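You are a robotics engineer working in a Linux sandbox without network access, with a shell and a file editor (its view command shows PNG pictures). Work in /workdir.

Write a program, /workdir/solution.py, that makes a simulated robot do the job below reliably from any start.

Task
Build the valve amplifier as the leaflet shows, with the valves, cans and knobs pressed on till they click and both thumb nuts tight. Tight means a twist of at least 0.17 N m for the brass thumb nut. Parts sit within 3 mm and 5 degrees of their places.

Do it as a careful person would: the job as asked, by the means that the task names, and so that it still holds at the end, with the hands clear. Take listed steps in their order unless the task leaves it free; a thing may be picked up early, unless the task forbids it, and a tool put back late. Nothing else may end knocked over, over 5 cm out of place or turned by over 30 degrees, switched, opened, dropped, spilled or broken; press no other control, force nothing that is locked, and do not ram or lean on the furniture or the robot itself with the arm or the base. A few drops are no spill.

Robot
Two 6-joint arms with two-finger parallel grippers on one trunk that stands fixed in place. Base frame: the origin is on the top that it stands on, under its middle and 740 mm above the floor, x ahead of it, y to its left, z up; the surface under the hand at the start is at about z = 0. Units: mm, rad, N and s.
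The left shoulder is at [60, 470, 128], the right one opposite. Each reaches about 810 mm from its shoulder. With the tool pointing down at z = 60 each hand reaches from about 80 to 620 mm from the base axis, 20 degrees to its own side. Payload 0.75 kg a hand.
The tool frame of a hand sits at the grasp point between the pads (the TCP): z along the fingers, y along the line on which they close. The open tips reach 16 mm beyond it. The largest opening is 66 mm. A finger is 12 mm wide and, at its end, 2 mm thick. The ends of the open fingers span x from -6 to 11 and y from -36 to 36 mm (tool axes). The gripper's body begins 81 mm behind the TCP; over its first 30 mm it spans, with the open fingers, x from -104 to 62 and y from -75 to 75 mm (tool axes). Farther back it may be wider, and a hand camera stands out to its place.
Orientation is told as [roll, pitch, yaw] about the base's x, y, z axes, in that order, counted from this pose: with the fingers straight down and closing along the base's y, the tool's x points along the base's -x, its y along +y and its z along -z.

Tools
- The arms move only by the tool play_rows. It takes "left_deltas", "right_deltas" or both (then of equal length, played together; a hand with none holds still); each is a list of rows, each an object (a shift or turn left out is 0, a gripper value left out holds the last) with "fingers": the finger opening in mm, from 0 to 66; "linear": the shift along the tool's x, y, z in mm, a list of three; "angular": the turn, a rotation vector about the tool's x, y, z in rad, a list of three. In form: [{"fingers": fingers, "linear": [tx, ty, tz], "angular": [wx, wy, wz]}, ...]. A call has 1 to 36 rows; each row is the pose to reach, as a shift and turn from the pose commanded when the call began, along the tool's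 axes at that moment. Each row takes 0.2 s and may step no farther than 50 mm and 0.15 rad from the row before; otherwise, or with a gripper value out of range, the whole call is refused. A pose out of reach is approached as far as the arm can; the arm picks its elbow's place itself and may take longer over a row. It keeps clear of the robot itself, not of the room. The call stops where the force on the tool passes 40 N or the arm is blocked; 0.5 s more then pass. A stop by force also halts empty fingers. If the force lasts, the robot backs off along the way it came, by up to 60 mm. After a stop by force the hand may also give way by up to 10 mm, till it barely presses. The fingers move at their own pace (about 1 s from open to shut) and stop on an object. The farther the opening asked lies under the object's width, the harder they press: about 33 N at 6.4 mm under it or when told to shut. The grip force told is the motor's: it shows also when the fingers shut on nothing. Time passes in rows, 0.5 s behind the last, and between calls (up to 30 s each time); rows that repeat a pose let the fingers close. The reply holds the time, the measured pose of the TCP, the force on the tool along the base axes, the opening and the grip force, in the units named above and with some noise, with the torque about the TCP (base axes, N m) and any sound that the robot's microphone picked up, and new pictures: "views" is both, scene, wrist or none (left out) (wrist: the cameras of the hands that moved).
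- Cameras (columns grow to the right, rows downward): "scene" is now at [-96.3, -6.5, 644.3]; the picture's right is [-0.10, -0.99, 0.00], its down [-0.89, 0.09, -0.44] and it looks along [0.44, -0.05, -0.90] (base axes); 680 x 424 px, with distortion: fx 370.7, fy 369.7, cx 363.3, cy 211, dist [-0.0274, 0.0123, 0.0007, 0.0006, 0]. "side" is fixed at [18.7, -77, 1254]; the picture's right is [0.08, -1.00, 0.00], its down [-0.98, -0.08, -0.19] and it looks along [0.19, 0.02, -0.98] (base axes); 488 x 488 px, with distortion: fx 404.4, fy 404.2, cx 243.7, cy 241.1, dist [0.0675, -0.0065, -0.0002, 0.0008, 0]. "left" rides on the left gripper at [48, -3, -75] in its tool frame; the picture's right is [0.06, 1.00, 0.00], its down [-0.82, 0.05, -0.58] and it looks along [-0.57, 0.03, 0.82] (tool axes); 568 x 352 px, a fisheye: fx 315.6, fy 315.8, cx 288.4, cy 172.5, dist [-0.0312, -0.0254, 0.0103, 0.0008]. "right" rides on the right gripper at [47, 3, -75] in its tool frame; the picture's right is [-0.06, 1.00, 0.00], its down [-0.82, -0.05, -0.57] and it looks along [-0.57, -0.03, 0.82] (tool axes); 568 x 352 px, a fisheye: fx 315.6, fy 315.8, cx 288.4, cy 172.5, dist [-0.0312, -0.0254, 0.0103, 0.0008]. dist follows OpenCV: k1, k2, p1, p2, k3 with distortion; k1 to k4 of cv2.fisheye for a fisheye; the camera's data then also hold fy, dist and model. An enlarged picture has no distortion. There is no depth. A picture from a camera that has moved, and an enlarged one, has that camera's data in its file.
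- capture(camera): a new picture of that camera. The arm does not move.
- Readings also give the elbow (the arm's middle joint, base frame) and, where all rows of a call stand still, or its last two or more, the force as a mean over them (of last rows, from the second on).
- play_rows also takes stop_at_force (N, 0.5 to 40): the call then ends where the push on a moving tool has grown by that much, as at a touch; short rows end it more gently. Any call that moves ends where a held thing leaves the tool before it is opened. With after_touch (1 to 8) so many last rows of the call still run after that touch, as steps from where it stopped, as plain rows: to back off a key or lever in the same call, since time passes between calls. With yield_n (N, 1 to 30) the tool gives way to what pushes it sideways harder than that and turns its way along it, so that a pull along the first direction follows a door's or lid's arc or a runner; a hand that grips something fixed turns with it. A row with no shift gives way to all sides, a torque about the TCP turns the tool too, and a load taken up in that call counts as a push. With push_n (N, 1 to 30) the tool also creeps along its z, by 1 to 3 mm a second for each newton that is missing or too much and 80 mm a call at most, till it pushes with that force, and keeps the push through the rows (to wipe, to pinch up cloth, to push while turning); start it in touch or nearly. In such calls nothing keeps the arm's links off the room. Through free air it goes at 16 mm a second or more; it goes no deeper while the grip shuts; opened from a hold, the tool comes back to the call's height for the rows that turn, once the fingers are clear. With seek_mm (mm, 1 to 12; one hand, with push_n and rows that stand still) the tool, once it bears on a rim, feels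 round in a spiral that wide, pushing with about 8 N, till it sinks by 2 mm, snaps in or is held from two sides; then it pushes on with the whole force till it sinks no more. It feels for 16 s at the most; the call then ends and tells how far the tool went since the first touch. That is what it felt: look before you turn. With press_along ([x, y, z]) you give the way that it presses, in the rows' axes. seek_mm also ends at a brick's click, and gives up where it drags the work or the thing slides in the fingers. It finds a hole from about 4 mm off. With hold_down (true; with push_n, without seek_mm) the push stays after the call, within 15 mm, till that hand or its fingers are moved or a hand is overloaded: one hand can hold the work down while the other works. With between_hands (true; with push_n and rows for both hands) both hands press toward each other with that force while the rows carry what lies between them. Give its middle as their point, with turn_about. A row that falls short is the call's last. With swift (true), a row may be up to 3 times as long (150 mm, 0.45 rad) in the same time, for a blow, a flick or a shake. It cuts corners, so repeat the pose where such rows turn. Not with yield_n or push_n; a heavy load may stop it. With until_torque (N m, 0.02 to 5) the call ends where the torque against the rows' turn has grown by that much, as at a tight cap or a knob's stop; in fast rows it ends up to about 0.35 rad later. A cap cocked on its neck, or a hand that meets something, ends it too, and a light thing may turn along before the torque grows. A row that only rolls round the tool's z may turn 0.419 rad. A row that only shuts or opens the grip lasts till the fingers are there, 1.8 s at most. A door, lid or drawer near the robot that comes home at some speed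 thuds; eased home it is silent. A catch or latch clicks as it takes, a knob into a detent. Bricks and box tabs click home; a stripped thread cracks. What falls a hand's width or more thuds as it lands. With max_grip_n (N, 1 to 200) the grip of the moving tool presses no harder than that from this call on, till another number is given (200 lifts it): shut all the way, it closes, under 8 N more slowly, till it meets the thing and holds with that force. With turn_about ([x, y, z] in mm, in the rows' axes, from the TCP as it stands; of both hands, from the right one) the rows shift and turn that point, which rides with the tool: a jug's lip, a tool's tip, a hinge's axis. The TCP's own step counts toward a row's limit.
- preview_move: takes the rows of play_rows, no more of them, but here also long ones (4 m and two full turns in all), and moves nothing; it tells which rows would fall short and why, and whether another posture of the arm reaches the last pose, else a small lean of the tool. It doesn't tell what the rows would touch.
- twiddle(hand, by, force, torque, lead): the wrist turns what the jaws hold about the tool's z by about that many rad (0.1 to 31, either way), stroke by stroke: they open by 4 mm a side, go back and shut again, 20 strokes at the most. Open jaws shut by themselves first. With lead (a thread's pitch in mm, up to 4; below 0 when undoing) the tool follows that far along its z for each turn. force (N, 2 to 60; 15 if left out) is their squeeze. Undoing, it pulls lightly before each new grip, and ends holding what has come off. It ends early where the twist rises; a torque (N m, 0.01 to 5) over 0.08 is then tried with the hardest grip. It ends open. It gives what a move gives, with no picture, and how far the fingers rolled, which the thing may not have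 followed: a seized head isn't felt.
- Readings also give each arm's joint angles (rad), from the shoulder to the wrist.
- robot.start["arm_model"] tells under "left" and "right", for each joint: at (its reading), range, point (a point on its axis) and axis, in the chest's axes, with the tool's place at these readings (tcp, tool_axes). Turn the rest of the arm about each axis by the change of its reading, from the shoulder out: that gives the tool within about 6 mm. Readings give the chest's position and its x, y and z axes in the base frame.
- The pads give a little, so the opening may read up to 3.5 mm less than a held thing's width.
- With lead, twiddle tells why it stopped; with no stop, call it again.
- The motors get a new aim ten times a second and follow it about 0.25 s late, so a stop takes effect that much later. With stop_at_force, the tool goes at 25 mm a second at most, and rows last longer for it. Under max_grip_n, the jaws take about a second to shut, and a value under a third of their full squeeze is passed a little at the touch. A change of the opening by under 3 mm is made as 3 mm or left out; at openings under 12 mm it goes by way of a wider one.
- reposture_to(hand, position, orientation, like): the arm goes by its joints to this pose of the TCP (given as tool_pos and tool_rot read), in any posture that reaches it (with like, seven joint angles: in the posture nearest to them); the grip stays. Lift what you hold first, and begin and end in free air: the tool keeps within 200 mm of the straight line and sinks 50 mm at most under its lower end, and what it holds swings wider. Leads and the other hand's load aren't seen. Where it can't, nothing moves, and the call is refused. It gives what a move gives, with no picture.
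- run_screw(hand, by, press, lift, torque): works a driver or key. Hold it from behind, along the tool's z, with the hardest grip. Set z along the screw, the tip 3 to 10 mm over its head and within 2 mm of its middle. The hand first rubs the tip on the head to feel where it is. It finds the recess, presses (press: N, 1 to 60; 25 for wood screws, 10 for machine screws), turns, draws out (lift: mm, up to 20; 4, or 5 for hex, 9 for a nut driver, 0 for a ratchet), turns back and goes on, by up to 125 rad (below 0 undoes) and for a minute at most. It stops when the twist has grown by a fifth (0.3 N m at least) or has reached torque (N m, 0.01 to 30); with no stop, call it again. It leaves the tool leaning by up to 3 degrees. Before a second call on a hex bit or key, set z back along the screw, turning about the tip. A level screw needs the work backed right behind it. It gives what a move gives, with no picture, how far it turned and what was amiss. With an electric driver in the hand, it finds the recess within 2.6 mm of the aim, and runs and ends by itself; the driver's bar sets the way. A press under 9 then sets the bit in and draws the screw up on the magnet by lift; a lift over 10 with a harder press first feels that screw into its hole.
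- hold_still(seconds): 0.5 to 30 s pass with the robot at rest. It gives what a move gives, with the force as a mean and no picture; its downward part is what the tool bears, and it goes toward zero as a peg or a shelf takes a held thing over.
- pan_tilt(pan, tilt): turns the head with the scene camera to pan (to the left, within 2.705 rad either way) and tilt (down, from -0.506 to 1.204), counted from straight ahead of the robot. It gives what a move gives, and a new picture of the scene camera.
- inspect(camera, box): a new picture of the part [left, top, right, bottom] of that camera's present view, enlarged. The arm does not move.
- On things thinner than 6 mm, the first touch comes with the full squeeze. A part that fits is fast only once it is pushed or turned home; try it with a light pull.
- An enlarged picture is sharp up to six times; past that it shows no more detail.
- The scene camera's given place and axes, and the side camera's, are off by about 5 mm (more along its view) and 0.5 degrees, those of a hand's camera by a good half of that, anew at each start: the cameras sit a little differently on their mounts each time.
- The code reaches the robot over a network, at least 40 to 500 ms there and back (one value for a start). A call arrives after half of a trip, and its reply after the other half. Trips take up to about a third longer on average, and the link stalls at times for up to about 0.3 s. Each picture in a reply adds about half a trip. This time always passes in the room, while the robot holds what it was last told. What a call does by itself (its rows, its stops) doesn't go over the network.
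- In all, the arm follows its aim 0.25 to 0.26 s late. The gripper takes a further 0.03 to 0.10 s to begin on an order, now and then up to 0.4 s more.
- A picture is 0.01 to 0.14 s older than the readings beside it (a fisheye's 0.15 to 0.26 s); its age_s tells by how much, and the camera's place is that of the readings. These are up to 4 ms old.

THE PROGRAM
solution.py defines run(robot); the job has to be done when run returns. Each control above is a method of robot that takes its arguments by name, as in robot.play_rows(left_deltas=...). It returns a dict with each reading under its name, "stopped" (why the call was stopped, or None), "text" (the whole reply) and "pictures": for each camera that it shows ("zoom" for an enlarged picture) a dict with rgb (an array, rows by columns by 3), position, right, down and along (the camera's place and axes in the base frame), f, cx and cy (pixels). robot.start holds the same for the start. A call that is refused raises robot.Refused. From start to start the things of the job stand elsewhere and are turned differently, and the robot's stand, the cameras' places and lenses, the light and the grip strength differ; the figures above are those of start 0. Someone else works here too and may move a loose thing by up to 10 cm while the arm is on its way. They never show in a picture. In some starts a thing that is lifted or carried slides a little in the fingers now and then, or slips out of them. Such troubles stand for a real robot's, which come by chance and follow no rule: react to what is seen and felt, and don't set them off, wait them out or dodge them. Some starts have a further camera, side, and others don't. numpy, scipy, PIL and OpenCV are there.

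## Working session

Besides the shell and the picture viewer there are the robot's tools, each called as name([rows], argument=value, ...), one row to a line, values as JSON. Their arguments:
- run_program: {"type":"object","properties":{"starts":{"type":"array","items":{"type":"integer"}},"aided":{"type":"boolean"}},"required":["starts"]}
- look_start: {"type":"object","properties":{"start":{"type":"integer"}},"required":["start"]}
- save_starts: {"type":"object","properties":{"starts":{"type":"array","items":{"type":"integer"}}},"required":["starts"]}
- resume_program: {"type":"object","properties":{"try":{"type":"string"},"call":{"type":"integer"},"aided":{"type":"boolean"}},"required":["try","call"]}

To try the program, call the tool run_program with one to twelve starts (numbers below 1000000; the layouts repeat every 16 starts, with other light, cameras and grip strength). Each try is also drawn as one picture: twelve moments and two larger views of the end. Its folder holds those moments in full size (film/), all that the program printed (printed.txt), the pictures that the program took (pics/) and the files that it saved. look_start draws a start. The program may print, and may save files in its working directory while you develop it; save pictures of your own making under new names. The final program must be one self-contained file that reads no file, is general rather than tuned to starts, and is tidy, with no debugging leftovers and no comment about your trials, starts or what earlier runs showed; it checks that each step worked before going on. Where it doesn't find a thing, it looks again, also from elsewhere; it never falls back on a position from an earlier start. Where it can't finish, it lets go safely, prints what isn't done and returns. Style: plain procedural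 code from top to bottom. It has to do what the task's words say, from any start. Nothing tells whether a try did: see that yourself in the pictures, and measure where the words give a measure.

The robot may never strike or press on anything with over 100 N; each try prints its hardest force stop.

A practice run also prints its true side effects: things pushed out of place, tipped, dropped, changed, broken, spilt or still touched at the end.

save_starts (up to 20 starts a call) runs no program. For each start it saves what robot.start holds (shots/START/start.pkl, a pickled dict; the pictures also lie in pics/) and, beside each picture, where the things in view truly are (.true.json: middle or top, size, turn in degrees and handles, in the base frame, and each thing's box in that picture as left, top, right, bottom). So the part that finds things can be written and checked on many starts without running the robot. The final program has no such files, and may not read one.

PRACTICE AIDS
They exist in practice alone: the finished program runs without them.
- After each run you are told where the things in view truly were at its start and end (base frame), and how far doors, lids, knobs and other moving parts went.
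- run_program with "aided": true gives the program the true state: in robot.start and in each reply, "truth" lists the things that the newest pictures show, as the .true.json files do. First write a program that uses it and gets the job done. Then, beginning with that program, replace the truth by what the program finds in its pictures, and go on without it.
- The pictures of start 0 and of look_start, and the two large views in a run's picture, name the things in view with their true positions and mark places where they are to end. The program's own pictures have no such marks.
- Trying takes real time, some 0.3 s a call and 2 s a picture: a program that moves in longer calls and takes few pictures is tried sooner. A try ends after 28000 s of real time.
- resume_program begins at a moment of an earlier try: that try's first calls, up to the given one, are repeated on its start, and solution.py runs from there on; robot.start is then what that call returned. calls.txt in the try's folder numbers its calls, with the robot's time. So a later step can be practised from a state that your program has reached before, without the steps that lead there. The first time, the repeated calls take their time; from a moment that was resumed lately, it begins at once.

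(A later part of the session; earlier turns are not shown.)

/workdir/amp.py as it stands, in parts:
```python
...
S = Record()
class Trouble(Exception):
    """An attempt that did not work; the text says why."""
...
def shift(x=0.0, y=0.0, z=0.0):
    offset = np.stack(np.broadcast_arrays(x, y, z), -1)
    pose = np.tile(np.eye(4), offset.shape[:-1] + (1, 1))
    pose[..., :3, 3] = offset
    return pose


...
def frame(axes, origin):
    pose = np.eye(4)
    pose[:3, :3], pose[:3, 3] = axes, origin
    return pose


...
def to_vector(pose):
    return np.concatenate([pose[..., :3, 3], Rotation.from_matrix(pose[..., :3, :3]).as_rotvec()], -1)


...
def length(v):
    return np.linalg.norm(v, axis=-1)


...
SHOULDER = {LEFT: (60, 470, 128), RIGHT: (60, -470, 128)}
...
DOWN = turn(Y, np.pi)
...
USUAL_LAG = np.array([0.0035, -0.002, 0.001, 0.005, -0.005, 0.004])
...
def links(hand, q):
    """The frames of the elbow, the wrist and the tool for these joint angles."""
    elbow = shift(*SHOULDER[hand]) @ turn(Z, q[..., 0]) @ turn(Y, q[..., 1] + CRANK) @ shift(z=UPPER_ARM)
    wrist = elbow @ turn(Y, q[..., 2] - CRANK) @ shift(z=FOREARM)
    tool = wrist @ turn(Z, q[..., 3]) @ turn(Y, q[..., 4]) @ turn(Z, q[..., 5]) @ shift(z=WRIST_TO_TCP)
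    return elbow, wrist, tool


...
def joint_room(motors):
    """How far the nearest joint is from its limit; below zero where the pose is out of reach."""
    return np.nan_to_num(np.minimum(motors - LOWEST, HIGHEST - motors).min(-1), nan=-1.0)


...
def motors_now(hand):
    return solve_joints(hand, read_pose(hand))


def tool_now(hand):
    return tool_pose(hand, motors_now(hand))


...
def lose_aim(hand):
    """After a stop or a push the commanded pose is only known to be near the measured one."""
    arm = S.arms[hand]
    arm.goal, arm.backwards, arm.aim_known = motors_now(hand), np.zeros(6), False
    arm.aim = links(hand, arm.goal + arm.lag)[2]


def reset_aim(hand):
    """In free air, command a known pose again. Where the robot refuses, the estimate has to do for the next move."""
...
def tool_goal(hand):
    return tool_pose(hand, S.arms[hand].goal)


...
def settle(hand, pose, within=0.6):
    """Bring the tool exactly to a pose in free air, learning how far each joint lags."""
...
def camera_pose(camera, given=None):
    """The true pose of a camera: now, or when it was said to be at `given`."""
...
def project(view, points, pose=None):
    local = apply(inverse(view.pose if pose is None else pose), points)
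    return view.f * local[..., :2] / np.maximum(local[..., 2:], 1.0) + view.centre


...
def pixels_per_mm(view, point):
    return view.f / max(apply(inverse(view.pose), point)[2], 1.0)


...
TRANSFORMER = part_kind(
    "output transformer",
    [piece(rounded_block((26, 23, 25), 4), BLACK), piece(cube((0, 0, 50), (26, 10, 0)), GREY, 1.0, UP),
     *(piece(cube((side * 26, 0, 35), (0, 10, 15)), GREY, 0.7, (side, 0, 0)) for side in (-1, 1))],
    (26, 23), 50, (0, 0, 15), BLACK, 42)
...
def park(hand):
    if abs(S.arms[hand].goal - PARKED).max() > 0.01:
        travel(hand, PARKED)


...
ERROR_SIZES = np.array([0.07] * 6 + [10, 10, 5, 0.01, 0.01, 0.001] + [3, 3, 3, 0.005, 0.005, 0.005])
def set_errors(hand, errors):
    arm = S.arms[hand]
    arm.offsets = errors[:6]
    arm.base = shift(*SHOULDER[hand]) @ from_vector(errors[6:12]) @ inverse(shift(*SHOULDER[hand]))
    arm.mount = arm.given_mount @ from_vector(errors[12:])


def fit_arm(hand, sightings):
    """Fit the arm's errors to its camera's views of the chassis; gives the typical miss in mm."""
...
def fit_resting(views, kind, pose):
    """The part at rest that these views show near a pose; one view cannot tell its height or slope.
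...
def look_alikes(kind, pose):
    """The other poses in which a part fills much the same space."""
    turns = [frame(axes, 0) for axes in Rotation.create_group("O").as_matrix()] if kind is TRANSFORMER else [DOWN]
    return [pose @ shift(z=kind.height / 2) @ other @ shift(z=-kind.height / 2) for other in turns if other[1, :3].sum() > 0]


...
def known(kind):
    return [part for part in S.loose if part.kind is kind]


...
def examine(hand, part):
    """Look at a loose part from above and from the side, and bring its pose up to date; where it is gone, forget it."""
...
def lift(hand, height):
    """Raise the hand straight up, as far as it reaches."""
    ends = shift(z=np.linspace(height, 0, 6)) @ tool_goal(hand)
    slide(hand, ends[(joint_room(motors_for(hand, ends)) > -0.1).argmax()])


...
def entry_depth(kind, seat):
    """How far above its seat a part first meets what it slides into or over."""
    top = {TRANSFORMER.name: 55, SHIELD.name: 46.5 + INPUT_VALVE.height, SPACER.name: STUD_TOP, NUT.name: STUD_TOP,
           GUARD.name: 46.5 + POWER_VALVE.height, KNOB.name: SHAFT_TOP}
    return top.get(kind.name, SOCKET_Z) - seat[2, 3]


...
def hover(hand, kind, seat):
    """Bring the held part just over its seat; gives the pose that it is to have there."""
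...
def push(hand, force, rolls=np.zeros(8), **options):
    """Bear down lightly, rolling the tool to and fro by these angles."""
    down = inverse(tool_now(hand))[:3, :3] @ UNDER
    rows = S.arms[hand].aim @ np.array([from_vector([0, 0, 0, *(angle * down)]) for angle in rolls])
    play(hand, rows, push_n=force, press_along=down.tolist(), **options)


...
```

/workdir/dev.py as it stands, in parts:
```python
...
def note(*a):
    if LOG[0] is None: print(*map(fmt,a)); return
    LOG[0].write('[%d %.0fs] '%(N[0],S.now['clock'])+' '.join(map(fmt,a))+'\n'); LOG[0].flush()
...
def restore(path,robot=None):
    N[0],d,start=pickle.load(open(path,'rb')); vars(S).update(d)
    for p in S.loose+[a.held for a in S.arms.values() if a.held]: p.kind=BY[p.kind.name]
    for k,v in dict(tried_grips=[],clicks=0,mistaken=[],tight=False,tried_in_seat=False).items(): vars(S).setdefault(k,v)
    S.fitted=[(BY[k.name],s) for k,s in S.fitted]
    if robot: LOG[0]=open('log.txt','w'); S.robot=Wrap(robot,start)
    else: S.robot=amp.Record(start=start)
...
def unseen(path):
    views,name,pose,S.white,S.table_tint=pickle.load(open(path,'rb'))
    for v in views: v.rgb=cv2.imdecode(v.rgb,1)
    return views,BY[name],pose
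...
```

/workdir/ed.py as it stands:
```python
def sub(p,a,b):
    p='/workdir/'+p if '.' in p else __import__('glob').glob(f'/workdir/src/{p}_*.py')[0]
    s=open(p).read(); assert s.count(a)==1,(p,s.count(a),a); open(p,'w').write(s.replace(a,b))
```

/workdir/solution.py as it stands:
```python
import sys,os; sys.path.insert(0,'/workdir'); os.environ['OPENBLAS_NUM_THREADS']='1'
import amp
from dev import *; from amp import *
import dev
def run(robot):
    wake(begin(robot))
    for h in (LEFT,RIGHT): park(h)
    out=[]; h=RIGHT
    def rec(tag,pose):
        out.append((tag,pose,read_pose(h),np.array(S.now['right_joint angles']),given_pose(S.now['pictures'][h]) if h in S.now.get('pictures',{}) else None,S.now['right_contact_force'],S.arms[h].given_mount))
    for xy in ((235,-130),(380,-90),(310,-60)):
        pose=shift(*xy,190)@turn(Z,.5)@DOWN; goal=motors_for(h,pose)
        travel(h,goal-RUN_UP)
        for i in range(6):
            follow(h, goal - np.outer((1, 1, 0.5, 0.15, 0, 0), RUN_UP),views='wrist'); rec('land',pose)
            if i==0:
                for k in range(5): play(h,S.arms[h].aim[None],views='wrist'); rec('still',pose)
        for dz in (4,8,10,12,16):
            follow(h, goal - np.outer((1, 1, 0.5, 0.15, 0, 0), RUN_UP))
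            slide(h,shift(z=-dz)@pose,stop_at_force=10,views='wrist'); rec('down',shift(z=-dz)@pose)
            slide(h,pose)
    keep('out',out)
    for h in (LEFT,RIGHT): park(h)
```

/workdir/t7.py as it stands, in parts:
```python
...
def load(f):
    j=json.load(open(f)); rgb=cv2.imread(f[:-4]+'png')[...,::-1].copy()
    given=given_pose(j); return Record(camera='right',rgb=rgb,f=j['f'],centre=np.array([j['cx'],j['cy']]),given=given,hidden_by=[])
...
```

```bash
cd /workdir && cat src/70_seat.py src/90_run.py && cat dev.py mkres.py build.py rep.sh lg.sh ed.py
```

```text
# ---------------------------------------------------------------- fitting the parts

TIGHT = 0.17
WRIST_FRICTION = 0.06  # its share of the twist that is read
STROKE_START, STROKE_END = -2.6, 1.6


def clicks_home(kind):
    return kind.plugs_in or kind is KNOB


def slack(kind):
    """How far above its seat a part may rest before it is made fast."""
    return 8 if kind is NUT else 5 if kind is KNOB else 4 if kind.plugs_in else 3


def entry_depth(kind, seat):
    """How far above its seat a part first meets what it slides into or over."""
    top = {TRANSFORMER.name: 55, SHIELD.name: 46.5 + INPUT_VALVE.height, SPACER.name: STUD_TOP, NUT.name: STUD_TOP,
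           GUARD.name: 46.5 + POWER_VALVE.height, KNOB.name: SHAFT_TOP}
    return top.get(kind.name, SOCKET_Z) - seat[2, 3]


def best_turn(hand, seat):
    """The seat in the base frame, turned about its axis so that the hand has most room there."""
    held = S.arms[hand].held
    places = seat_turns(held.kind, seat)
    tools = places @ inverse(held.pose)
    motors, reach = motors_for(hand, tools), reach_at_seat(hand, tools, held.kind, seat)
    room = room_for_hand(tools, opening(hand) + 12, obstacles())
    middle = middle_of(held.kind, places[0])
    sight = apply(inverse(tools), middle + np.arange(25, 220, 8.0)[:, None] * unit(S.scene_pose[:3, 3] - middle))
    in_view = distance(sight, hand_solids(np.eye(4), opening(hand)), 15.0).min(-1)
    worth = (np.minimum(room, 12) + 0.3 * in_view - 60 * np.maximum(0.4 - reach, 0)
             - np.nan_to_num(abs(motors[:, 5] - S.arms[hand].goal[5])))
    note("turn", room[worth.argmax()], in_view[worth.argmax()], reach[worth.argmax()], motors[worth.argmax()])  # dev
    if reach[worth.argmax()] < -0.1:
        raise Trouble(f"the {held.kind.name}'s seat is out of reach")
    return places[worth.argmax()]


def hover(hand, kind, seat):
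    """Bring the held part just over its seat; gives the pose that it is to have there."""
    held, above = S.arms[hand].held, entry_depth(kind, seat) + 8
    for _ in range(4):
        place, before = best_turn(hand, seat), held.pose
        travel(hand, motors_for(hand, shift(z=above + 12) @ place @ inverse(held.pose)))
        measure_held(hand)
        if moved(kind, before, held.pose) < 4 + 0.02 * kind.half.max():
            settle(hand, shift(z=above) @ place @ inverse(held.pose))
            return place
    raise Trouble(f"the {kind.name} keeps sliding in the fingers")


def push(hand, force, rolls=np.zeros(8), **options):
    """Bear down lightly, rolling the tool to and fro by these angles."""
    down = inverse(tool_now(hand))[:3, :3] @ UNDER
    rows = S.arms[hand].aim @ np.array([from_vector([0, 0, 0, *(angle * down)]) for angle in rolls])
    play(hand, rows, push_n=force, press_along=down.tolist(), **options)


def press_till_click(hand):
    """Press straight down, harder each time. Each joint's aim is moved by its share of the load, so the tool does not stray."""
    levers = (links(hand, motors_now(hand) + 1e-4 * np.eye(6))[2][:, 2, 3] - read_pose(hand)[2, 3]) / 1e-4
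    start, load = solve_joints(hand, S.arms[hand].aim), 0.0
    for force in (20, 26, 30, 34, 37):
        if not S.clicks:
            loads = load + np.array((0.4, 0.8, 1, 1, 1, 1)) * np.clip(force - S.now[hand + "_contact_force"][2], 0, 14)
            if not play(hand, links(hand, start - np.outer(loads, levers / STIFFNESS))[2]):
                return
            load = loads[-1]
            note("pressed", force, load, S.clicks, S.now[hand + "_contact_force"], tool_now(hand)[:3, 3])  # dev
    play(hand, links(hand, start - np.outer(load * np.array((0.7, 0.4, 0.1, 0)), levers / STIFFNESS))[2])


def work_in(hand, kind, place):
    """Lower the held part into its seat, feeling for the way where it catches. Tells whether it went in."""
    held = S.arms[hand].held
    slide(hand, shift(z=slack(kind) - 6) @ place @ inverse(held.pose), stop_at_force=10)
    note("lowered", (inverse(place) @ tool_now(hand) @ held.pose)[:3, 3], str(S.now["stopped"])[:18], S.now[hand + "_contact_force"])  # dev
    wiggle = np.sin(around(12) * 2) * (0.08 if kind.is_round else 0.025)
    for way in ({}, {"seek_mm": 3}, {"rolls": np.tile(wiggle, 2)}, {"seek_mm": 5}):
        push(hand, 8, **way)
        check_grip(hand)
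        off = (inverse(place) @ tool_now(hand) @ held.pose)[:3, 3]
        note("pushed", list(way), off, str(S.now["stopped"])[:18], S.now[hand + "_contact_force"], opening(hand), S.clicks)  # dev
        if S.clicks or off[2] < slack(kind) or length(off[:2]) > 7:
            break
    return S.clicks or (-9 < off[2] < slack(kind) and length(off[:2]) < 4.5)


def roll(hand, by, step, **options):
    """Turn the last joint alone."""
    arm = S.arms[hand]
    arm.goal = arm.goal + by * np.eye(6)[5]
    return play(hand, arm.aim @ turn(Z, np.linspace(0, by, int(abs(by) / step) + 2)[1:]), **options)


def twist(hand):
    return -np.dot(S.now[hand + "_wrist_torque"], tool_now(hand)[:3, 2]) - WRIST_FRICTION


def tighten(hand):
    """Turn on in short steps for as long as the nut resists; gives the greatest steady twist that it bore."""
    twists, best = [], 0.0
    while best < 1.5 * TIGHT and (len(twists) < 6 or len(twists) < 26 and np.mean(twists[-6:]) > 0.07):
        roll(hand, 0.05, 0.03)
        twists.append(twist(hand))
        best = np.convolve(twists, np.ones(3) / 3).max()
    note("tighten", best, np.array(twists), opening(hand))  # dev
    return best


def grip_nut(hand, seat):
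    """Take the nut on its stud anew, with the wrist wound back for a stroke."""
    set_fingers(hand, NUT.width + 12)
    reset_aim(hand)
    roll(hand, STROKE_START - S.arms[hand].goal[5], 0.4)
    pose = S.chassis @ seat @ shift(z=NUT.grip + 2) @ DOWN
    settle(hand, pose @ turn(Z, STROKE_START - motors_for(hand, pose)[5]), within=1.5)
    set_fingers(hand, 0)
    if abs(opening(hand) - NUT.width) > 4:
        raise Trouble("the thumb nut is not on its stud")


def screw_down(hand, seat):
    """Run the nut down its thread, stroke by stroke, till it is tight."""
    for stroke in range(20):
        if stroke or S.arms[hand].goal[5] > STROKE_END - 0.3:
            grip_nut(hand, seat)
        ran_free = roll(hand, min(STROKE_END - S.arms[hand].goal[5], 4.5), 0.15, until_torque=0.17)
        note("stroke", stroke, ran_free, motors_now(hand)[5], twist(hand), tool_now(hand)[:3, 3] - (S.chassis @ seat)[:3, 3], opening(hand))  # dev
        if (not ran_free or twist(hand) > 0.12) and tighten(hand) > TIGHT + 0.02:
            S.tight = True
            return
    raise Trouble("the thumb nut does not get tight")


def put_in(hand, kind, seat):
    """Put the held part in its seat, press or screw it home, let go and look at it."""
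    place = hover(hand, kind, seat)
    S.clicks = 0
    if not work_in(hand, kind, place):
        push(hand, 1.5)
        lift(hand, place[2, 3] + entry_depth(kind, seat) + 20 - (tool_now(hand) @ S.arms[hand].held.pose)[2, 3])
        raise Trouble(f"the {kind.name} does not go into its seat")
    if clicks_home(kind):
        press_till_click(hand)
    push(hand, 1.5)
    part = Record(kind=kind, pose=place, score=0.5)
    S.loose.append(part)
    S.arms[hand].held = None
    if kind is NUT:
        screw_down(hand, seat)
    let_go(hand)
    examine(hand, part)


def from_above(hand, kind, seat, height):
    """The best tool pose for working on a part in its seat, at this height over the part's foot."""
    tools = S.chassis @ seat @ grips([height], around(24), (0,) if kind is NUT else (0, 0.13, 0.26, 0.39))
    worth = (np.minimum(room_for_hand(tools, NUT.width, obstacles()), 15) + 60 * np.minimum(reach_for(hand, tools), 0.3)
             - 20 * lean_of(tools))
    return tools[worth.argmax()]


def make_fast(part, seat):
    """Finish a part that stands loose in its seat: screw it down, or press on its top with the fingertips."""
    kind = part.kind
    hand = fitting_hand(kind, seat)
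    park(other_than(hand))
    if kind is NUT:
        tool = from_above(hand, kind, seat, NUT.grip + 2)
        approach(hand, tool @ shift(z=-BACK_OFF), fingers=NUT.width + 12)
        slide(hand, tool)
        grip_nut(hand, seat)
        screw_down(hand, seat)
    else:
        tool = from_above(hand, kind, seat, kind.height) @ shift(z=-TIP)
        approach(hand, shift(z=20) @ tool, fingers=6)
        slide(hand, shift(z=-2) @ tool, stop_at_force=8)
        push(hand, 8)
        press_till_click(hand)
        push(hand, 1.5)
    let_go(hand)
    examine(hand, part)


def in_seat(kind, seat, high):
    """The part that has been seen in this seat, at most so high; else None."""
    for part in known(kind):
        off = inverse(S.chassis @ seat) @ part.pose
        square = kind.is_round or abs(off[1, 0]) < 0.08
        note("seat", kind.name, off[:3, 3], off[:3, 2], off[1, 0]) if length(off[:3, 3]) < 30 else 0  # dev
        if length(off[:2, 3]) < 3 and -3 < off[2, 3] < high and off[2, 2] > np.cos(0.087) and square:
            return part
    return None


# ---------------------------------------------------------------- the job

def wake(robot):
    """Start from the robot's own figures; the calibration improves on them."""
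    vars(S).clear()
    S.robot, S.now, S.arms = robot, robot.start, {}
    S.chassis, S.leaflet, S.loose, S.fitted, S.tried_grips, S.mistaken = None, None, [], [], [], []
    S.attempts = S.clicks = 0
    for hand in (LEFT, RIGHT):
        mount = inverse(read_pose(hand)) @ given_pose(robot.start["pictures"][hand])
        S.arms[hand] = Record(lag=USUAL_LAG, given_mount=mount, mount_readings=[mount], held=None)
        set_errors(hand, 0 * ERROR_SIZES)
        lose_aim(hand)


def back_off():
    """Draw the empty hands back from whatever went wrong, and park them."""
    for hand in (RIGHT, LEFT):
        if not S.arms[hand].held and abs(S.arms[hand].goal - PARKED).max() > 0.01:
            let_go(hand)
            park(hand)


def keep_trying(action, tries):
    """Carry out an action; after each trouble, back off and try again. Tells whether it worked."""
    for attempt in range(tries):
        try:
            if attempt:
                back_off()
            action(again=attempt > 0)
            return True
        except Exception as trouble:
            print(f"Trouble: {trouble}")
            note("TROUBLE", trouble, "" if isinstance(trouble, Trouble) else "CRASH " + traceback.format_exc()[-900:]); snap(f"t{S.attempts}")  # dev
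            S.attempts += 1
            if isinstance(trouble, Hopeless):
                break
    return False


def get_ready(again):
    for hand in (LEFT, RIGHT):
        park(hand)
    calibrate()
    survey()


def is_fast(kind):
    return S.clicks > 0 if clicks_home(kind) else S.tight or kind is not NUT


def next_step(again):
    """Fit the leaflet's next part, and see that it sits as it should."""
    kind, seat = STEPS[len(S.fitted)]
    if not again:
        S.lost_at, S.clicks, S.tight, S.tried_in_seat = (S.chassis @ seat)[:3, 3], 0, False, False
    elif not holder():
        find_again(kind)
    if holder() or S.tried_in_seat or not in_seat(kind, seat, slack(kind)):
        S.tried_in_seat = False
        put_in(fetch(kind, seat), kind, seat)
    part = in_seat(kind, seat, slack(kind))
    if part and not is_fast(kind):
        S.tried_in_seat = kind is not NUT
        make_fast(part, seat)
    part = in_seat(kind, seat, 4 if kind is KNOB else 3)
    if not part or not is_fast(kind):
        raise Trouble(f"the {kind.name} does not sit fast in its place")
    forget(part)
    S.fitted.append((kind, seat))


def clear_hands(again):
    back_off()
    if holder():
        set_down(holder(), None)
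    back_off()


def run(robot):
    wake(robot)
    going = keep_trying(get_ready, 3)
    while going and len(S.fitted) < len(STEPS):
        note("=====", len(S.fitted), STEPS[len(S.fitted)][0].name); snap(f"s{len(S.fitted)}")  # dev
        going = keep_trying(next_step, 10)
    keep_trying(clear_hands, 4)
    if len(S.fitted) < len(STEPS):
        print("Not fitted: " + ", ".join(kind.name for kind, _ in STEPS[len(S.fitted):]) + ".")
"""dev wrapper: logging, state snapshots"""
import os; os.environ['OPENBLAS_NUM_THREADS']='1'
import sys,pickle,time,copy,numpy as np,cv2,re,traceback
cv2.setNumThreads(1)
sys.path.insert(0,'/workdir')
import amp
from amp import S
np.set_printoptions(precision=2,suppress=True,linewidth=220)
N=[0]; LOG=[None]; T0=time.time()
def fmt(a): return '%.2f'%a if isinstance(a,(float,np.floating)) else str(a)
def note(*a):
    if LOG[0] is None: print(*map(fmt,a)); return
    LOG[0].write('[%d %.0fs] '%(N[0],S.now['clock'])+' '.join(map(fmt,a))+'\n'); LOG[0].flush()
amp.note=note; amp.traceback=traceback; amp.print=lambda *a: note('PRINT',*a)
BY={k.name:k for k in amp.KINDS}
CHAOS=[]; HAZARD=[1/35]; RND=np.random.default_rng()
READ=re.compile(r'^(clock|left_|right_|chest|head pan|truth|(left|right) joints allow)')
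def extra(r): return ' | '.join(l for l in r['text'].split('\n') if not READ.match(l) and l!=r['stopped'])
class Wrap:
    def __init__(s,robot,start=None): s.r=robot; s.start=start or robot.start; s.Refused=robot.Refused; s.f=open('acts.txt','w'); s.truth=robot.start.get('truth')
    def __getattr__(s,name):
        def call(**k):
            h='left' if 'left_deltas' in k else 'right'
            if name=='play_rows' and CHAOS and S.arms[h].held and len(S.fitted) in CHAOS and set(k)=={h+'_deltas'} and 'fingers' not in k[h+'_deltas'][0] and S.now[h+'_gripper_force']>15 and not (S.arms[h].held.kind.plugs_in and len(k[h+'_deltas'])in(4,6) and S.now[h+'_contact_force'][2]>4):
                rows=k[h+'_deltas']; hit=np.flatnonzero(RND.random(len(rows))<HAZARD[0])
                if len(hit):
                    CHAOS.remove(len(S.fitted)); rows=[dict(r) for r in rows[:hit[0]+2]]; rows[hit[0]]['fingers']=min(S.now[h+'_gripper_width']+9,66)
                    plain(**{h+'_deltas':rows}); r=dict(plain(**{h+'_deltas':[{'fingers':0.}]})); r['stopped']='fake: the held thing left the tool'
                    note('CHAOS',S.arms[h].held.kind.name,h,r[h+'_tool_pos']); return r
            return plain(**k)
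        def plain(**k):
            try: r=getattr(s.r,name)(**k)
            except s.r.Refused as e: s.f.write(f'REFUSED {name} {e}\n'); s.f.flush(); raise
            N[0]+=1
            if r.get('truth'): s.truth=r['truth']
            h=k.get('hand') or ('left' if 'left_deltas' in k else 'right')
            kk={a:(len(b) if 'deltas' in a else b) for a,b in k.items() if a not in('position','orientation','like')}
            if h+'_deltas' in k and 'fingers' in k[h+'_deltas'][0]: kk['fingers']=round(k[h+'_deltas'][0]['fingers'],1)
            t=f"{N[0]} {name} {kk}"
            if h+'_tool_pos' in r: t+=f" t={r['clock']} p={r[h+'_tool_pos']} F={r[h+'_contact_force']} w={r[h+'_gripper_width']} g={r[h+'_gripper_force']} stop={str(r['stopped'])[:75]} {extra(r)}"
            s.f.write(t+'\n'); s.f.flush()
            return r
        return call
def begin(robot):
    LOG[0]=open('log.txt','w'); return Wrap(robot)
def strip(r): return {k:v for k,v in r.items() if k!='pictures'}
def snap(name):
    d={k:v for k,v in vars(S).items() if k not in('robot','overview')}; d['now']=strip(d['now'])
    pickle.dump((N[0],d,S.robot.start),open(f'{name}.pkl','wb')); note('snapshot',name,N[0])
def restore(path,robot=None):
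    N[0],d,start=pickle.load(open(path,'rb')); vars(S).update(d)
    for p in S.loose+[a.held for a in S.arms.values() if a.held]: p.kind=BY[p.kind.name]
    for k,v in dict(tried_grips=[],clicks=0,mistaken=[],tight=False,tried_in_seat=False).items(): vars(S).setdefault(k,v)
    S.fitted=[(BY[k.name],s) for k,s in S.fitted]
    if robot: LOG[0]=open('log.txt','w'); S.robot=Wrap(robot,start)
    else: S.robot=amp.Record(start=start)
def keep(name,obj): pickle.dump(obj,open(name+'.pkl','wb'))

def crop(view,pts,size=220,margin=12,gam=.75,marks=()):
    px=amp.project(view,pts); m=margin*amp.pixels_per_mm(view,np.mean(pts,0))
    lo,hi=np.maximum(px.min(0)-m,0),np.minimum(px.max(0)+m,view.rgb.shape[1::-1]); k=size/max((hi-lo).max(),9); lo=(lo+hi)/2-size/2/k
    im=cv2.GaussianBlur(view.rgb,(0,0),max(.4/k,.1)) if k<1 else view.rgb
    im=cv2.warpAffine(im,np.c_[k*np.eye(2),-k*lo],(size,size),flags=cv2.INTER_CUBIC); im=(255*np.clip(im/220,0,1)**gam).astype(np.uint8)
    for P,col in marks:
        if len(P):
            for p in (amp.project(view,P)-lo)*k: cv2.circle(im,tuple(int(np.clip(a,-999,9999)*16) for a in p),13,col,-1,cv2.LINE_AA,4)
    return im
def line(view,pieces,pose):
    v=amp.Record(**vars(view)); v.tint=view.rgb; return amp.apply(pose,amp.outline(v,pieces,pose).points)
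def draw(view,kind,pose,size=220,margin=10,text=''):
    im=crop(view,amp.apply(pose,np.concatenate([p.points for p in kind.shape])),size,margin,marks=[(line(view,kind.shape,pose),(0,255,0))])
    cv2.putText(im,text,(2,12),0,.45,(255,0,255)); return im
import os
def seen(name,views,kind,pose):
    if LOG[0] is None or pose is None: return
    os.makedirs('seen',exist_ok=True)
    for i,v in enumerate(views):
        cv2.imwrite(f'seen/{N[0]:04d}_{name}{i}.jpg',draw(v,kind,pose,300,14,f'{N[0]} {name} {v.camera}')[...,::-1])
    pickle.dump(([amp.Record(**{**vars(v),'rgb':cv2.imencode('.jpg',v.rgb,[1,97])[1]}) for v in views],kind.name,pose,S.white,getattr(S,'table_tint',None)),open(f'seen/{N[0]:04d}_{name}.pkl','wb'))
amp.seen=seen; amp.snap=snap
def unseen(path):
    views,name,pose,S.white,S.table_tint=pickle.load(open(path,'rb'))
    for v in views: v.rgb=cv2.imdecode(v.rgb,1)
    return views,BY[name],pose
def truth(name,near=None):
    ts=[t for t in S.robot.truth or [] if name in t['name']]
    if near is not None and ts:
        d=S.chassis0[:3,3]-[*S.robot.start['truth'][0]['centre'][:2],0]; ts=[min(ts,key=lambda t:amp.length(t['centre']+d-near))]
    return [(t['centre'],t['tilt']) for t in ts]
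"""mkres.py run snap [last] : writes solution.py resuming there; mkres.py fresh"""
import sys,pickle,os,shutil,time
sys.path.insert(0,'/workdir'); import amp
head='''import sys,os; sys.path.insert(0,'/workdir'); print('numpy' in sys.modules) if 'numpy' in sys.modules else 0; os.environ['OPENBLAS_NUM_THREADS']='1'
import amp
from dev import *; from amp import *
import dev,cProfile
def run(robot):
    prof=cProfile.Profile(); prof.enable() if %s else 0
    try:
'''+''.join('        '+l+'\n' for l in os.environ.get('PRE','').split(';;') if l)
tail='''    except Exception: note('CRASH',traceback.format_exc()[-1200:])
    note('END',len(S.fitted),'real',time.time()-T0,'cpu',time.process_time())
    prof.disable(); prof.dump_stats('prof')
'''
if sys.argv[1]=='fresh': body='        amp.run(begin(robot))\n'
else:
    run,sn=sys.argv[1:3]
    body=f'''        restore('/workdir/runs/{run}/{sn}.pkl',robot)
        going=True
        if '{sn}'[0]=='t':
            S.attempts+=1; back_off(); going=keep_trying(lambda again: amp.next_step(True),10)
        while going and len(S.fitted)<{sys.argv[3] if len(sys.argv)>3 else 18}:
            note("=====", len(S.fitted), STEPS[len(S.fitted)][0].name); snap(f"s{{len(S.fitted)}}")
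            going=keep_trying(amp.next_step,10)
        keep_trying(clear_hands,4)
'''
    print('call',pickle.load(open(f'/workdir/runs/{run}/{sn}.pkl','rb'))[0])
open('/workdir/solution.py','w').write(head%('PROF' in os.environ)+body+tail)
import glob,sys,re
text=''.join(open(f).read() for f in sorted(glob.glob('/workdir/src/*.py')))
open('/workdir/amp.py','w').write(text)
if 'final' in sys.argv:
    open('/workdir/solution.py','w').write(''.join(l for l in text.splitlines(True) if not l.rstrip().endswith('# dev')).rstrip()+'\n')
#!/bin/bash
# rep.sh RUN : troubles of every start
for d in runs/$1_*; do echo "== $d"; grep -h "TROUBLE\|END\|CRASH\|Error\|CHAOS" $d/log.txt | cut -c1-130 | awk '{k=$0; sub(/^\[[^]]*\]/,"",k); if(k!=p) print; p=k}'; grep -h "heard: [^s]\|left the tool\|40 N\|blocked\|out of reach\|REFUSED" $d/acts.txt | grep -v preview_move | sed 's/ p=.*stop=/ /; s/play_rows//; s/_deltas//' | cut -c1-${2:-210}; done
#!/bin/bash
# lg.sh RUN START from to [filter]
awk -v a=$3 -v b=$4 '{ if (match($0,/^\[[0-9]+ /)) n=substr($0,2,RLENGTH-2)+0; if (n>=a && n<=b) print }' runs/$1_start$2/log.txt | grep -v "${5:-settle\|snapshot}" | cut -c1-${6:-200} | sed 's/  */ /g'
def sub(p,a,b):
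    p='/workdir/'+p if '.' in p else __import__('glob').glob(f'/workdir/src/{p}_*.py')[0]
    s=open(p).read(); assert s.count(a)==1,(p,s.count(a),a); open(p,'w').write(s.replace(a,b))
```

```bash
cd /workdir && cat > e1.py <<'EOF'
from ed import sub
# 1 guard crash
sub('55','''    turns = [frame(axes, 0) for axes in Rotation.create_group("O").as_matrix()] if kind is TRANSFORMER else [DOWN]
    return [pose @ shift(z=kind.height / 2) @ other @ shift(z=-kind.height / 2) for other in turns if other[1, :3].sum() > 0]''',
'''    turns = [frame(axes, 0) for axes in Rotation.create_group("O").as_matrix()] if kind is TRANSFORMER else [DOWN]
    return [pose @ shift(z=kind.height / 2) @ other @ shift(z=-kind.height / 2) for other in turns
            if other[1, :3].sum() > 0 and kind.most_tilt == np.pi]''')
sub('46','''    rows = []
    for part, far''','''    rows = [np.zeros((0, 7))]
    for part, far''')
# 2 calibration
sub('50','''    """Fit the arm's errors to its camera's views of the chassis; gives the typical miss in mm."""
    def misses(scaled):
        set_errors(hand, scaled * ERROR_SIZES)
        return np.concatenate([(project(view, points, camera_pose(hand, view.given)) - pixels).ravel()
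                               / pixels_per_mm(view, points[0]) / 0.15 for view, points, pixels in sightings] + [scaled])

    result = least_squares(misses, np.zeros(len(ERROR_SIZES)), diff_step=1e-4, max_nfev=15)
    return 0.15 * np.sqrt(np.mean(misses(result.x) ** 2))
''','''    """Fit the arm's errors to its camera's views of the chassis; gives each view's typical miss in mm."""
    def misses(scaled):
        set_errors(hand, scaled * ERROR_SIZES)
        return [(project(view, points, camera_pose(hand, view.given)) - pixels).ravel() / pixels_per_mm(view, points[0])
                for view, points, pixels in sightings]

    result = least_squares(lambda scaled: np.concatenate([*misses(scaled), 0.15 * scaled]), np.zeros(len(ERROR_SIZES)),
                           diff_step=1e-4, max_nfev=15)
    return np.array([np.sqrt(np.mean(miss ** 2)) for miss in misses(result.x)])
''')
sub('50','''    random = np.random.default_rng(0)
''','''    random = np.random.default_rng(S.attempts)
''')
sub('50','''    postures = postures[safe & (joint_room(postures) > 0.08) & (abs(postures[:, 3]) < 1.4)][:150]''',
'''    postures = postures[safe & (joint_room(postures) > 0.08) & (abs(postures[:, 3]) < 1.4) & (stretch(hand, postures) > 180)][:150]''')
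sub('50','''    sightings, miss = [], np.inf
''','''    sightings, misses = [], np.array([np.inf])
''')
sub('50','''        miss = fit_arm(hand, sightings)
    park(hand)
    note("calibrated", hand, len(sightings), miss, np.degrees(S.arms[hand].offsets), to_vector(S.arms[hand].base))  # dev
    if len(sightings) < 6 or miss > 0.5:''','''        misses = fit_arm(hand, sightings)
    while len(sightings) > 7 and misses.max() > 0.55:
        del sightings[misses.argmax()]
        misses = fit_arm(hand, sightings)
    park(hand)
    note("calibrated", hand, len(sightings), misses, np.degrees(S.arms[hand].offsets), to_vector(S.arms[hand].base))  # dev
    if len(sightings) < 6 or misses.mean() > 0.5 + 0.2 * S.attempts:''')
sub('30','''def other_than(hand):''','''def stretch(hand, motors):
    """How far the wrist is from the shoulder's upright axis; close to it the arm's place is badly known."""
    return length(links(hand, motors)[1][..., :2, 3] - SHOULDER[hand][:2])


def other_than(hand):''')
sub('55','''            + 0.03 * np.maximum(18 - sight, 0))''','''            + 0.03 * np.maximum(18 - sight, 0) + 0.01 * np.maximum(160 - stretch(hand, motors), 0))''')
# 3, 4 lag
sub('30','''    arm = S.arms[hand]
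    arm.lag = np.clip(arm.lag + 0.8 * (arm.goal - motors_now(hand)), USUAL_LAG - 0.02, USUAL_LAG + 0.02)
''','''    """Make up for most of a clear miss, and for less of a small one, which may be chance."""
    arm = S.arms[hand]
    share = np.interp(length(tool_now(hand)[:3, 3] - tool_goal(hand)[:3, 3]), (1, 3), (0.45, 0.85))
    arm.lag = np.clip(arm.lag + share * (arm.goal - motors_now(hand)), USUAL_LAG - 0.05, USUAL_LAG + 0.05)
''')
sub('30','''    arm = S.arms[hand]
    if not arm.aim_known:
        lose_aim(hand)
''','''    arm = S.arms[hand]
    if abs(arm.lag - USUAL_LAG).max() > 0.02:  # more than friction explains: the robot has changed a command
        arm.lag, arm.aim_known = USUAL_LAG, False
    if not arm.aim_known:
        lose_aim(hand)
''')
sub('30','''def settle(hand, pose, within=0.6):''','''def settle(hand, pose, within=0.8):''')
# 5 plugs
sub('70','''def work_in(hand, kind, place):
    """Lower the held part into its seat, feeling for the way where it catches. Tells whether it went in."""''',
'''def work_in(hand, kind, place, feel):
    """Lower the held part into its seat; with `feel`, feel for the way where it catches. Tells whether it went in."""''')
sub('70','''    for way in ({}, {"seek_mm": 3}, {"rolls": np.tile(wiggle, 2)}, {"seek_mm": 5}):
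''','''    for way in ({}, {"seek_mm": 3}, {"rolls": np.tile(wiggle, 2)}, {"seek_mm": 5}) if feel else ({},):
''')
sub('70','''    place = hover(hand, kind, seat)
    S.clicks = 0
    if not work_in(hand, kind, place):
        push(hand, 1.5)
        lift(hand, place[2, 3] + entry_depth(kind, seat) + 20 - (tool_now(hand) @ S.arms[hand].held.pose)[2, 3])
        raise Trouble(f"the {kind.name} does not go into its seat")
''','''    for feel in (False, False, True) if kind.plugs_in else (True, True):  # a tall part swings in the fingers when it is dragged
        place = hover(hand, kind, seat)
        S.clicks = 0
        if work_in(hand, kind, place, feel):
            break
        note("MISSED", kind.name)  # dev
        push(hand, 1.5)
        lift(hand, place[2, 3] + entry_depth(kind, seat) + 20 - (tool_now(hand) @ S.arms[hand].held.pose)[2, 3])
    else:
        raise Trouble(f"the {kind.name} does not go into its seat")
''')
EOF
python3 e1.py && python3 build.py && cat > c1.py <<'EOF'
import glob,pickle,numpy as np
from dev import *
L={'left':[], 'right':[]}
for f in sorted(glob.glob('runs/02[89]_start*/s*.pkl')):
    try: n,d,_=pickle.load(open(f,'rb'))
    except Exception as e: continue
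    for h in L: L[h].append(d['arms'][h].lag-amp.USUAL_LAG)
for h in L:
    a=np.array(L[h])*1000; print(h,len(a)); print(np.percentile(a,[0,2,10,50,90,98,100],axis=0))
EOF
python3 c1.py
```

```text
left 153
[[-20.   -20.   -19.83 -10.28 -18.71 -20.  ]
 [-17.   -20.   -10.43  -8.33 -11.94 -20.  ]
 [ -8.84 -19.46  -6.1   -7.4   -5.51 -10.11]
 [ -1.91  -5.14   0.    -1.45   0.    -2.81]
 [  0.86   0.97  10.89  10.76   6.34   0.  ]
 [  3.68   1.61  18.83  19.8    8.48   1.35]
 [  4.99   3.04  20.    20.    12.63   4.49]]
right 153
[[-12.24 -20.   -19.69 -20.    -3.96  -7.34]
 [ -4.05 -18.94 -12.74  -7.99  -2.75  -6.37]
 [ -2.83  -7.6   -7.22  -4.71  -0.16  -4.47]
 [ -1.2   -1.46  -1.8   -1.99   3.23  -0.66]
 [  0.66   2.44   3.18   0.77   7.14   1.99]
 [  2.88   5.05   7.18   3.97   8.63   3.81]
 [ 10.42  10.54   8.88   7.34  10.53  13.09]]
```

```bash
cd /workdir && cat > c1.py <<'EOF'
import glob,pickle,numpy as np
from dev import *
for d0 in sorted(glob.glob('runs/02[89]_start*')):
    for h in ('left','right'):
        row=[]
        for i in range(18):
            try: n,d,_=pickle.load(open(f'{d0}/s{i}.pkl','rb'))
            except Exception as e: continue
            row.append(d['arms'][h].lag-amp.USUAL_LAG)
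        if row:
            a=np.array(row)*1000
            print(d0[5:],h[0],'j2',' '.join('%d'%v for v in a[:,1]),'| max other',' '.join('%d'%v for v in abs(a[:,[0,2,3,4,5]]).max(1)))
EOF
python3 c1.py
```

```text
028_start0 l j2 0 0 0 0 -9 -14 -14 -19 0 -8 -8 -8 -8 -8 -8 -8 -8 -8 | max other 0 0 0 6 3 7 11 11 6 6 6 6 6 6 6 6 6 6
028_start0 r j2 0 -6 -1 1 0 3 1 0 -3 0 0 1 -3 5 0 -1 4 0 | max other 0 4 2 2 5 4 6 6 5 6 3 3 2 5 3 4 4 2
028_start1 l j2 0 0 | max other 0 0
028_start1 r j2 0 -11 | max other 0 3
028_start2 l j2 0 0 0 2 -14 -9 -8 -16 -12 -14 -14 -14 -11 -11 -11 1 1 1 | max other 0 0 0 6 7 7 7 9 11 8 8 8 20 20 20 10 10 10
028_start2 r j2 0 -19 -4 -3 -2 -4 -2 0 -1 -2 -6 3 3 0 -4 -7 1 -3 | max other 0 3 5 3 12 7 5 4 5 4 5 7 7 6 6 4 2 5
028_start3 l j2 0 0 0 -8 -7 -10 -17 -7 -6 -8 -8 -8 -8 -8 -8 0 0 0 | max other 0 0 0 7 10 12 10 11 7 10 10 10 10 10 10 8 8 8
028_start3 r j2 0 -16 -3 0 -3 -1 -3 -3 -4 -2 -1 0 -6 1 -4 0 3 -5 | max other 0 11 6 9 8 3 5 6 3 5 6 6 5 4 13 7 4 2
028_start4 l j2 0 0 0 -3 -3 | max other 0 0 0 6 5
028_start4 r j2 0 -2 4 6 10 | max other 0 4 3 3 12
028_start5 l j2 0 -13 -13 2 -2 -5 -4 -2 -3 -5 -5 -5 -5 -5 -5 -5 -5 -5 | max other 0 7 7 19 7 6 2 9 5 8 8 8 8 8 8 8 8 8
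028_start5 r j2 0 -7 -3 -3 -1 1 0 2 -16 -3 0 0 -4 2 -1 -7 6 -1 | max other 0 8 5 5 7 5 7 6 8 10 3 4 4 5 2 3 6 4
028_start6 l j2 0 0 0 -3 -4 -9 -7 -19 -1 -5 -5 -5 -5 -5 -5 -2 -2 -2 | max other 0 0 0 8 7 19 10 11 4 20 20 20 20 20 20 4 4 4
028_start6 r j2 0 -18 -5 -5 -7 0 0 1 -19 0 1 0 -1 3 -3 -2 0 -1 | max other 0 19 8 4 4 3 4 2 20 4 5 2 6 4 2 3 3 4
028_start7 l j2 0 0 0 0 -7 -19 -19 3 -17 0 0 0 0 0 | max other 0 0 0 4 7 7 13 5 8 9 9 9 9 9
028_start7 r j2 0 -17 -8 1 -7 0 -2 -5 0 1 1 -1 -5 2 | max other 0 8 2 8 5 5 5 10 5 4 6 3 2 3
029_start11 l j2 0 0 0 0 -6 -6 -19 -19 -19 -19 -19 -19 0 0 | max other 0 0 0 8 9 8 13 15 17 20 20 20 3 3
029_start11 r j2 0 -13 -3 -6 -2 0 -3 -1 1 2 1 0 0 -2 | max other 0 18 8 5 9 6 8 3 5 7 8 4 4 5
029_start8 l j2 0 0 0 1 -9 -19 -19 -19 -19 1 1 1 1 1 | max other 0 0 0 9 12 18 13 19 20 10 10 10 10 10
029_start8 r j2 0 -19 -5 -6 -9 -1 -4 0 -3 -7 -2 0 -11 0 | max other 0 11 4 3 8 3 2 3 2 6 1 1 1 5
029_start9 l j2 0 0 0 -4 -12 -18 -19 -19 -19 -2 -2 -2 -2 -2 | max other 0 0 0 8 8 8 12 20 20 6 6 6 6 6
029_start9 r j2 0 -5 -7 1 2 -1 -1 -1 -3 -7 0 4 3 -3 | max other 0 3 9 4 7 3 2 3 3 9 4 7 2 4
```

```bash
cd /workdir && cat > e2.py <<'EOF'
from ed import sub
sub('30','''    if abs(arm.lag - USUAL_LAG).max() > 0.02:  # more than friction explains: the robot has changed a command
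        arm.lag, arm.aim_known = USUAL_LAG, False
''','')
sub('48','''    reset_aim(hand)
    here, solids''','''    if abs(S.arms[hand].lag - USUAL_LAG).max() > 0.02:  # more than friction explains: the robot may have changed a command
        S.arms[hand].lag, S.arms[hand].aim_known = USUAL_LAG, False
    reset_aim(hand)
    here, solids''')
EOF
python3 e2.py && python3 build.py && ls runs/029_start8/seen | tail -5 && cat > c2.py <<'EOF'
import glob,time,builtins
from dev import *
import amp
restore('runs/029_start8/s13.pkl')
for f in sorted(glob.glob('runs/028_start0/seen/*examine.pkl')):
    views,kind,pose=unseen(f)
    t=time.time()
    fits=[amp.fit_resting(views,kind,p) for p in [pose]+amp.look_alikes(kind,pose)]
    builtins.print(f[-16:],kind.name,[round(float(x.evidence)) for x in fits],round(time.time()-t,2))
EOF
python3 c2.py
```

```text
0760_held0.jpg
0760_held1.jpg
0774_examine.pkl
0774_examine0.jpg
0774_examine1.jpg
0068_examine.pkl output transformer [125, 76, 125, 3, -26, 5, -24, 78, -34, 68, 10, 10, -16] 2.54
0100_examine.pkl output transformer [60, 100, 60, -1, -20, -10, -21, 52, -9, 65, 11, 12, -33] 2.21
0118_examine.pkl output transformer [58, 88, 58, -11, -3, -12, -3, 44, -10, 46, 5, 5, -30] 2.37
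0124_examine.pkl output transformer [26, 29, 26, 2, 27, -14, 27, 35, 13, 48, 7, 10, 12] 2.63
0133_examine.pkl output transformer [60, 96, 60, -7, -16, -10, -15, 52, -8, 40, 25, 25, -31] 2.22
0139_examine.pkl output transformer [59, 94, 59, 6, -16, 4, -13, 52, -12, 41, 20, 20, -32] 2.19
0172_examine.pkl output transformer [74, 115, 74, 3, -15, 4, -15, 43, -19, 60, 33, 33, -38] 1.81
0203_examine.pkl output transformer [88, 131, 88, 12, -11, 13, -11, 51, -9, 60, 41, 40, -19] 2.46
0237_examine.pkl output transformer [110, 69, 110, -8, -13, -20, -14, 54, -34, 70, 17, 17, -13] 2.5
0269_examine.pkl output transformer [95, 51, 95, 13, -13, 6, -13, 45, -32, 52, 4, 4, -10] 3.3
0275_examine.pkl output transformer [70, 112, 70, 13, -13, 14, -13, 46, -2, 55, 27, 27, -36] 2.89
0308_examine.pkl output transformer [85, 132, 85, 11, -12, 12, -12, 51, -9, 72, 43, 42, -23] 3.0
0341_examine.pkl output transformer [103, 65, 103, -15, -8, -20, -8, 55, -35, 66, 20, 20, -10] 2.56
0373_examine.pkl output transformer [84, 46, 84, -7, -4, -3, -5, 50, -26, 42, 1, 2, -9] 2.47
0380_examine.pkl rectifier valve [87, -31] 0.57
0438_examine.pkl rectifier valve [64, -11] 0.57
0456_examine.pkl rectifier valve [73, -12] 0.58
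0463_examine.pkl capacitor can [55, 15] 0.37
0517_examine.pkl capacitor can [56, 7] 0.42
0524_examine.pkl capacitor can [57, 15] 0.35
0579_examine.pkl capacitor can [50, -4] 0.41
0587_examine.pkl power valve [67, -24] 0.47
0656_examine.pkl power valve [70, -32] 0.46
0716_examine.pkl power valve [54, -16] 0.48
0736_examine.pkl power valve [57, -19] 0.65
0743_examine.pkl power valve [95, -32] 0.55
0804_examine.pkl power valve [56, -18] 0.55
0821_examine.pkl power valve [56, -18] 0.5
0839_examine.pkl power valve [53, -17] 0.47
0845_examine.pkl power valve [52, -16] 0.48
0880_examine.pkl power valve [57, -11] 0.56
0900_examine.pkl power valve [63, -23] 0.47
0919_examine.pkl power valve [56, -18] 0.47
0925_examine.pkl power valve [55, -14] 0.51
0960_examine.pkl power valve [57, -17] 0.49
0979_examine.pkl power valve [59, -20] 0.55
0998_examine.pkl power valve [48, -13] 0.53
1004_examine.pkl power valve [55, -14] 0.47
1039_examine.pkl power valve [57, -12] 0.48
1059_examine.pkl power valve [56, -19] 0.5
1077_examine.pkl power valve [50, -6] 0.54
1083_examine.pkl power valve [55, -17] 0.56
1118_examine.pkl power valve [58, -22] 0.53
1125_examine.pkl input valve [74, -15] 0.51
1189_examine.pkl input valve [64, -27] 0.58
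1255_examine.pkl input valve [74, -19] 0.47
1320_examine.pkl input valve [66, -24] 0.48
1388_examine.pkl input valve [87, -24] 0.42
1447_examine.pkl input valve [47, -16] 0.47
1454_examine.pkl input valve [85, -19] 0.46
1515_examine.pkl input valve [51, -4] 0.53
1532_examine.pkl input valve [50, -2] 0.55
1551_examine.pkl input valve [38, -14] 0.53
1557_examine.pkl input valve [48, -18] 0.53
1592_examine.pkl input valve [50, -3] 0.54
1598_examine.pkl valve shield [171] 0.27
1628_examine.pkl valve shield [158] 0.37
1634_examine.pkl valve shield [143] 0.22
1666_examine.pkl valve shield [134] 0.22
1672_examine.pkl guard spacer [98] 0.18
1705_examine.pkl guard spacer [57] 0.19
1711_examine.pkl guard spacer [91] 0.18
1743_examine.pkl guard spacer [65] 0.17
1749_examine.pkl valve guard [471] 0.23
1781_examine.pkl valve guard [348] 0.32
1787_examine.pkl thumb nut [59, 18] 0.36
1878_examine.pkl thumb nut [41, 11] 0.37
1884_examine.pkl thumb nut [47, 8] 0.29
1973_examine.pkl thumb nut [71, 22] 0.41
1979_examine.pkl knob [57, 22] 0.35
2011_examine.pkl knob [47, 10] 0.32
2017_examine.pkl knob [61, 24] 0.36
2050_examine.pkl knob [52, 14] 0.31
```

```bash
cd /workdir && grep -h END runs/028_*/log.txt runs/029_*/log.txt; ls runs/028_start3 runs/029_start9; python3 - <<'EOF'
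import pstats,glob
for f in glob.glob('/workdir/runs/02[89]_start*/prof')[:20]:
    try:
        s=pstats.Stats(f)
        if s.total_tt>10: print(f,s.total_tt)
    except Exception as e: pass
EOF
```

```text
[2053 4537s] END 18 real 3915.91 cpu 939.44
[2053 4537s] PRINT END 18 troubles 16
[1968 4012s] END 1 real 3705.20 cpu 1051.53
[1968 4012s] PRINT END 1 troubles 12
[1393 3171s] END 18 real 2597.74 cpu 437.22
[1393 3171s] PRINT END 18 troubles 5
[1512 3200s] END 18 real 2716.97 cpu 494.51
[1512 3200s] PRINT END 18 troubles 6
[431 840s] END 4 real 886.46 cpu 195.54
[431 840s] PRINT END 4 troubles 17
[1917 4268s] END 18 real 3536.01 cpu 683.49
[1917 4268s] PRINT END 18 troubles 22
[2368 4554s] END 18 real 4075.10 cpu 989.04
[2368 4554s] PRINT END 18 troubles 25
[1479 4749s] END 13 real 6516.78 cpu 3679.18
[1479 4749s] PRINT END 13 troubles 9
[94 164s] END 0 real 123.85 cpu 25.37
[1029 2457s] END 13 real 1842.33 cpu 633.29
[945 1963s] END 13 real 1589.21 cpu 570.58
[1149 2560s] END 13 real 2149.06 cpu 921.18
runs/028_start3:
acts.txt
calls.txt
film
film.png
log.txt
pics
printed.txt
s0.pkl
s1.pkl
s10.pkl
s11.pkl
s12.pkl
s13.pkl
s14.pkl
s15.pkl
s16.pkl
s17.pkl
s2.pkl
s3.pkl
s4.pkl
s5.pkl
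s6.pkl
s7.pkl
s8.pkl
s9.pkl
seen
solution.py
t0.pkl
t1.pkl
t2.pkl
t3.pkl
t4.pkl
t5.pkl

runs/029_start9:
acts.txt
calls.txt
film
film.png
log.txt
pics
printed.txt
prof
s0.pkl
s1.pkl
s10.pkl
s11.pkl
s12.pkl
s13.pkl
s2.pkl
s3.pkl
s4.pkl
s5.pkl
s6.pkl
s7.pkl
s8.pkl
s9.pkl
seen
solution.py
t0.pkl
t1.pkl
t10.pkl
t11.pkl
t12.pkl
t13.pkl
t14.pkl
t15.pkl
t2.pkl
t3.pkl
t4.pkl
t5.pkl
t6.pkl
t7.pkl
t8.pkl
t9.pkl
/workdir/runs/029_start10/prof 123.68240264599996
/workdir/runs/029_start11/prof 1842.1482238909991
/workdir/runs/029_start8/prof 1589.1074490460012
/workdir/runs/029_start9/prof 2148.873800912001
```

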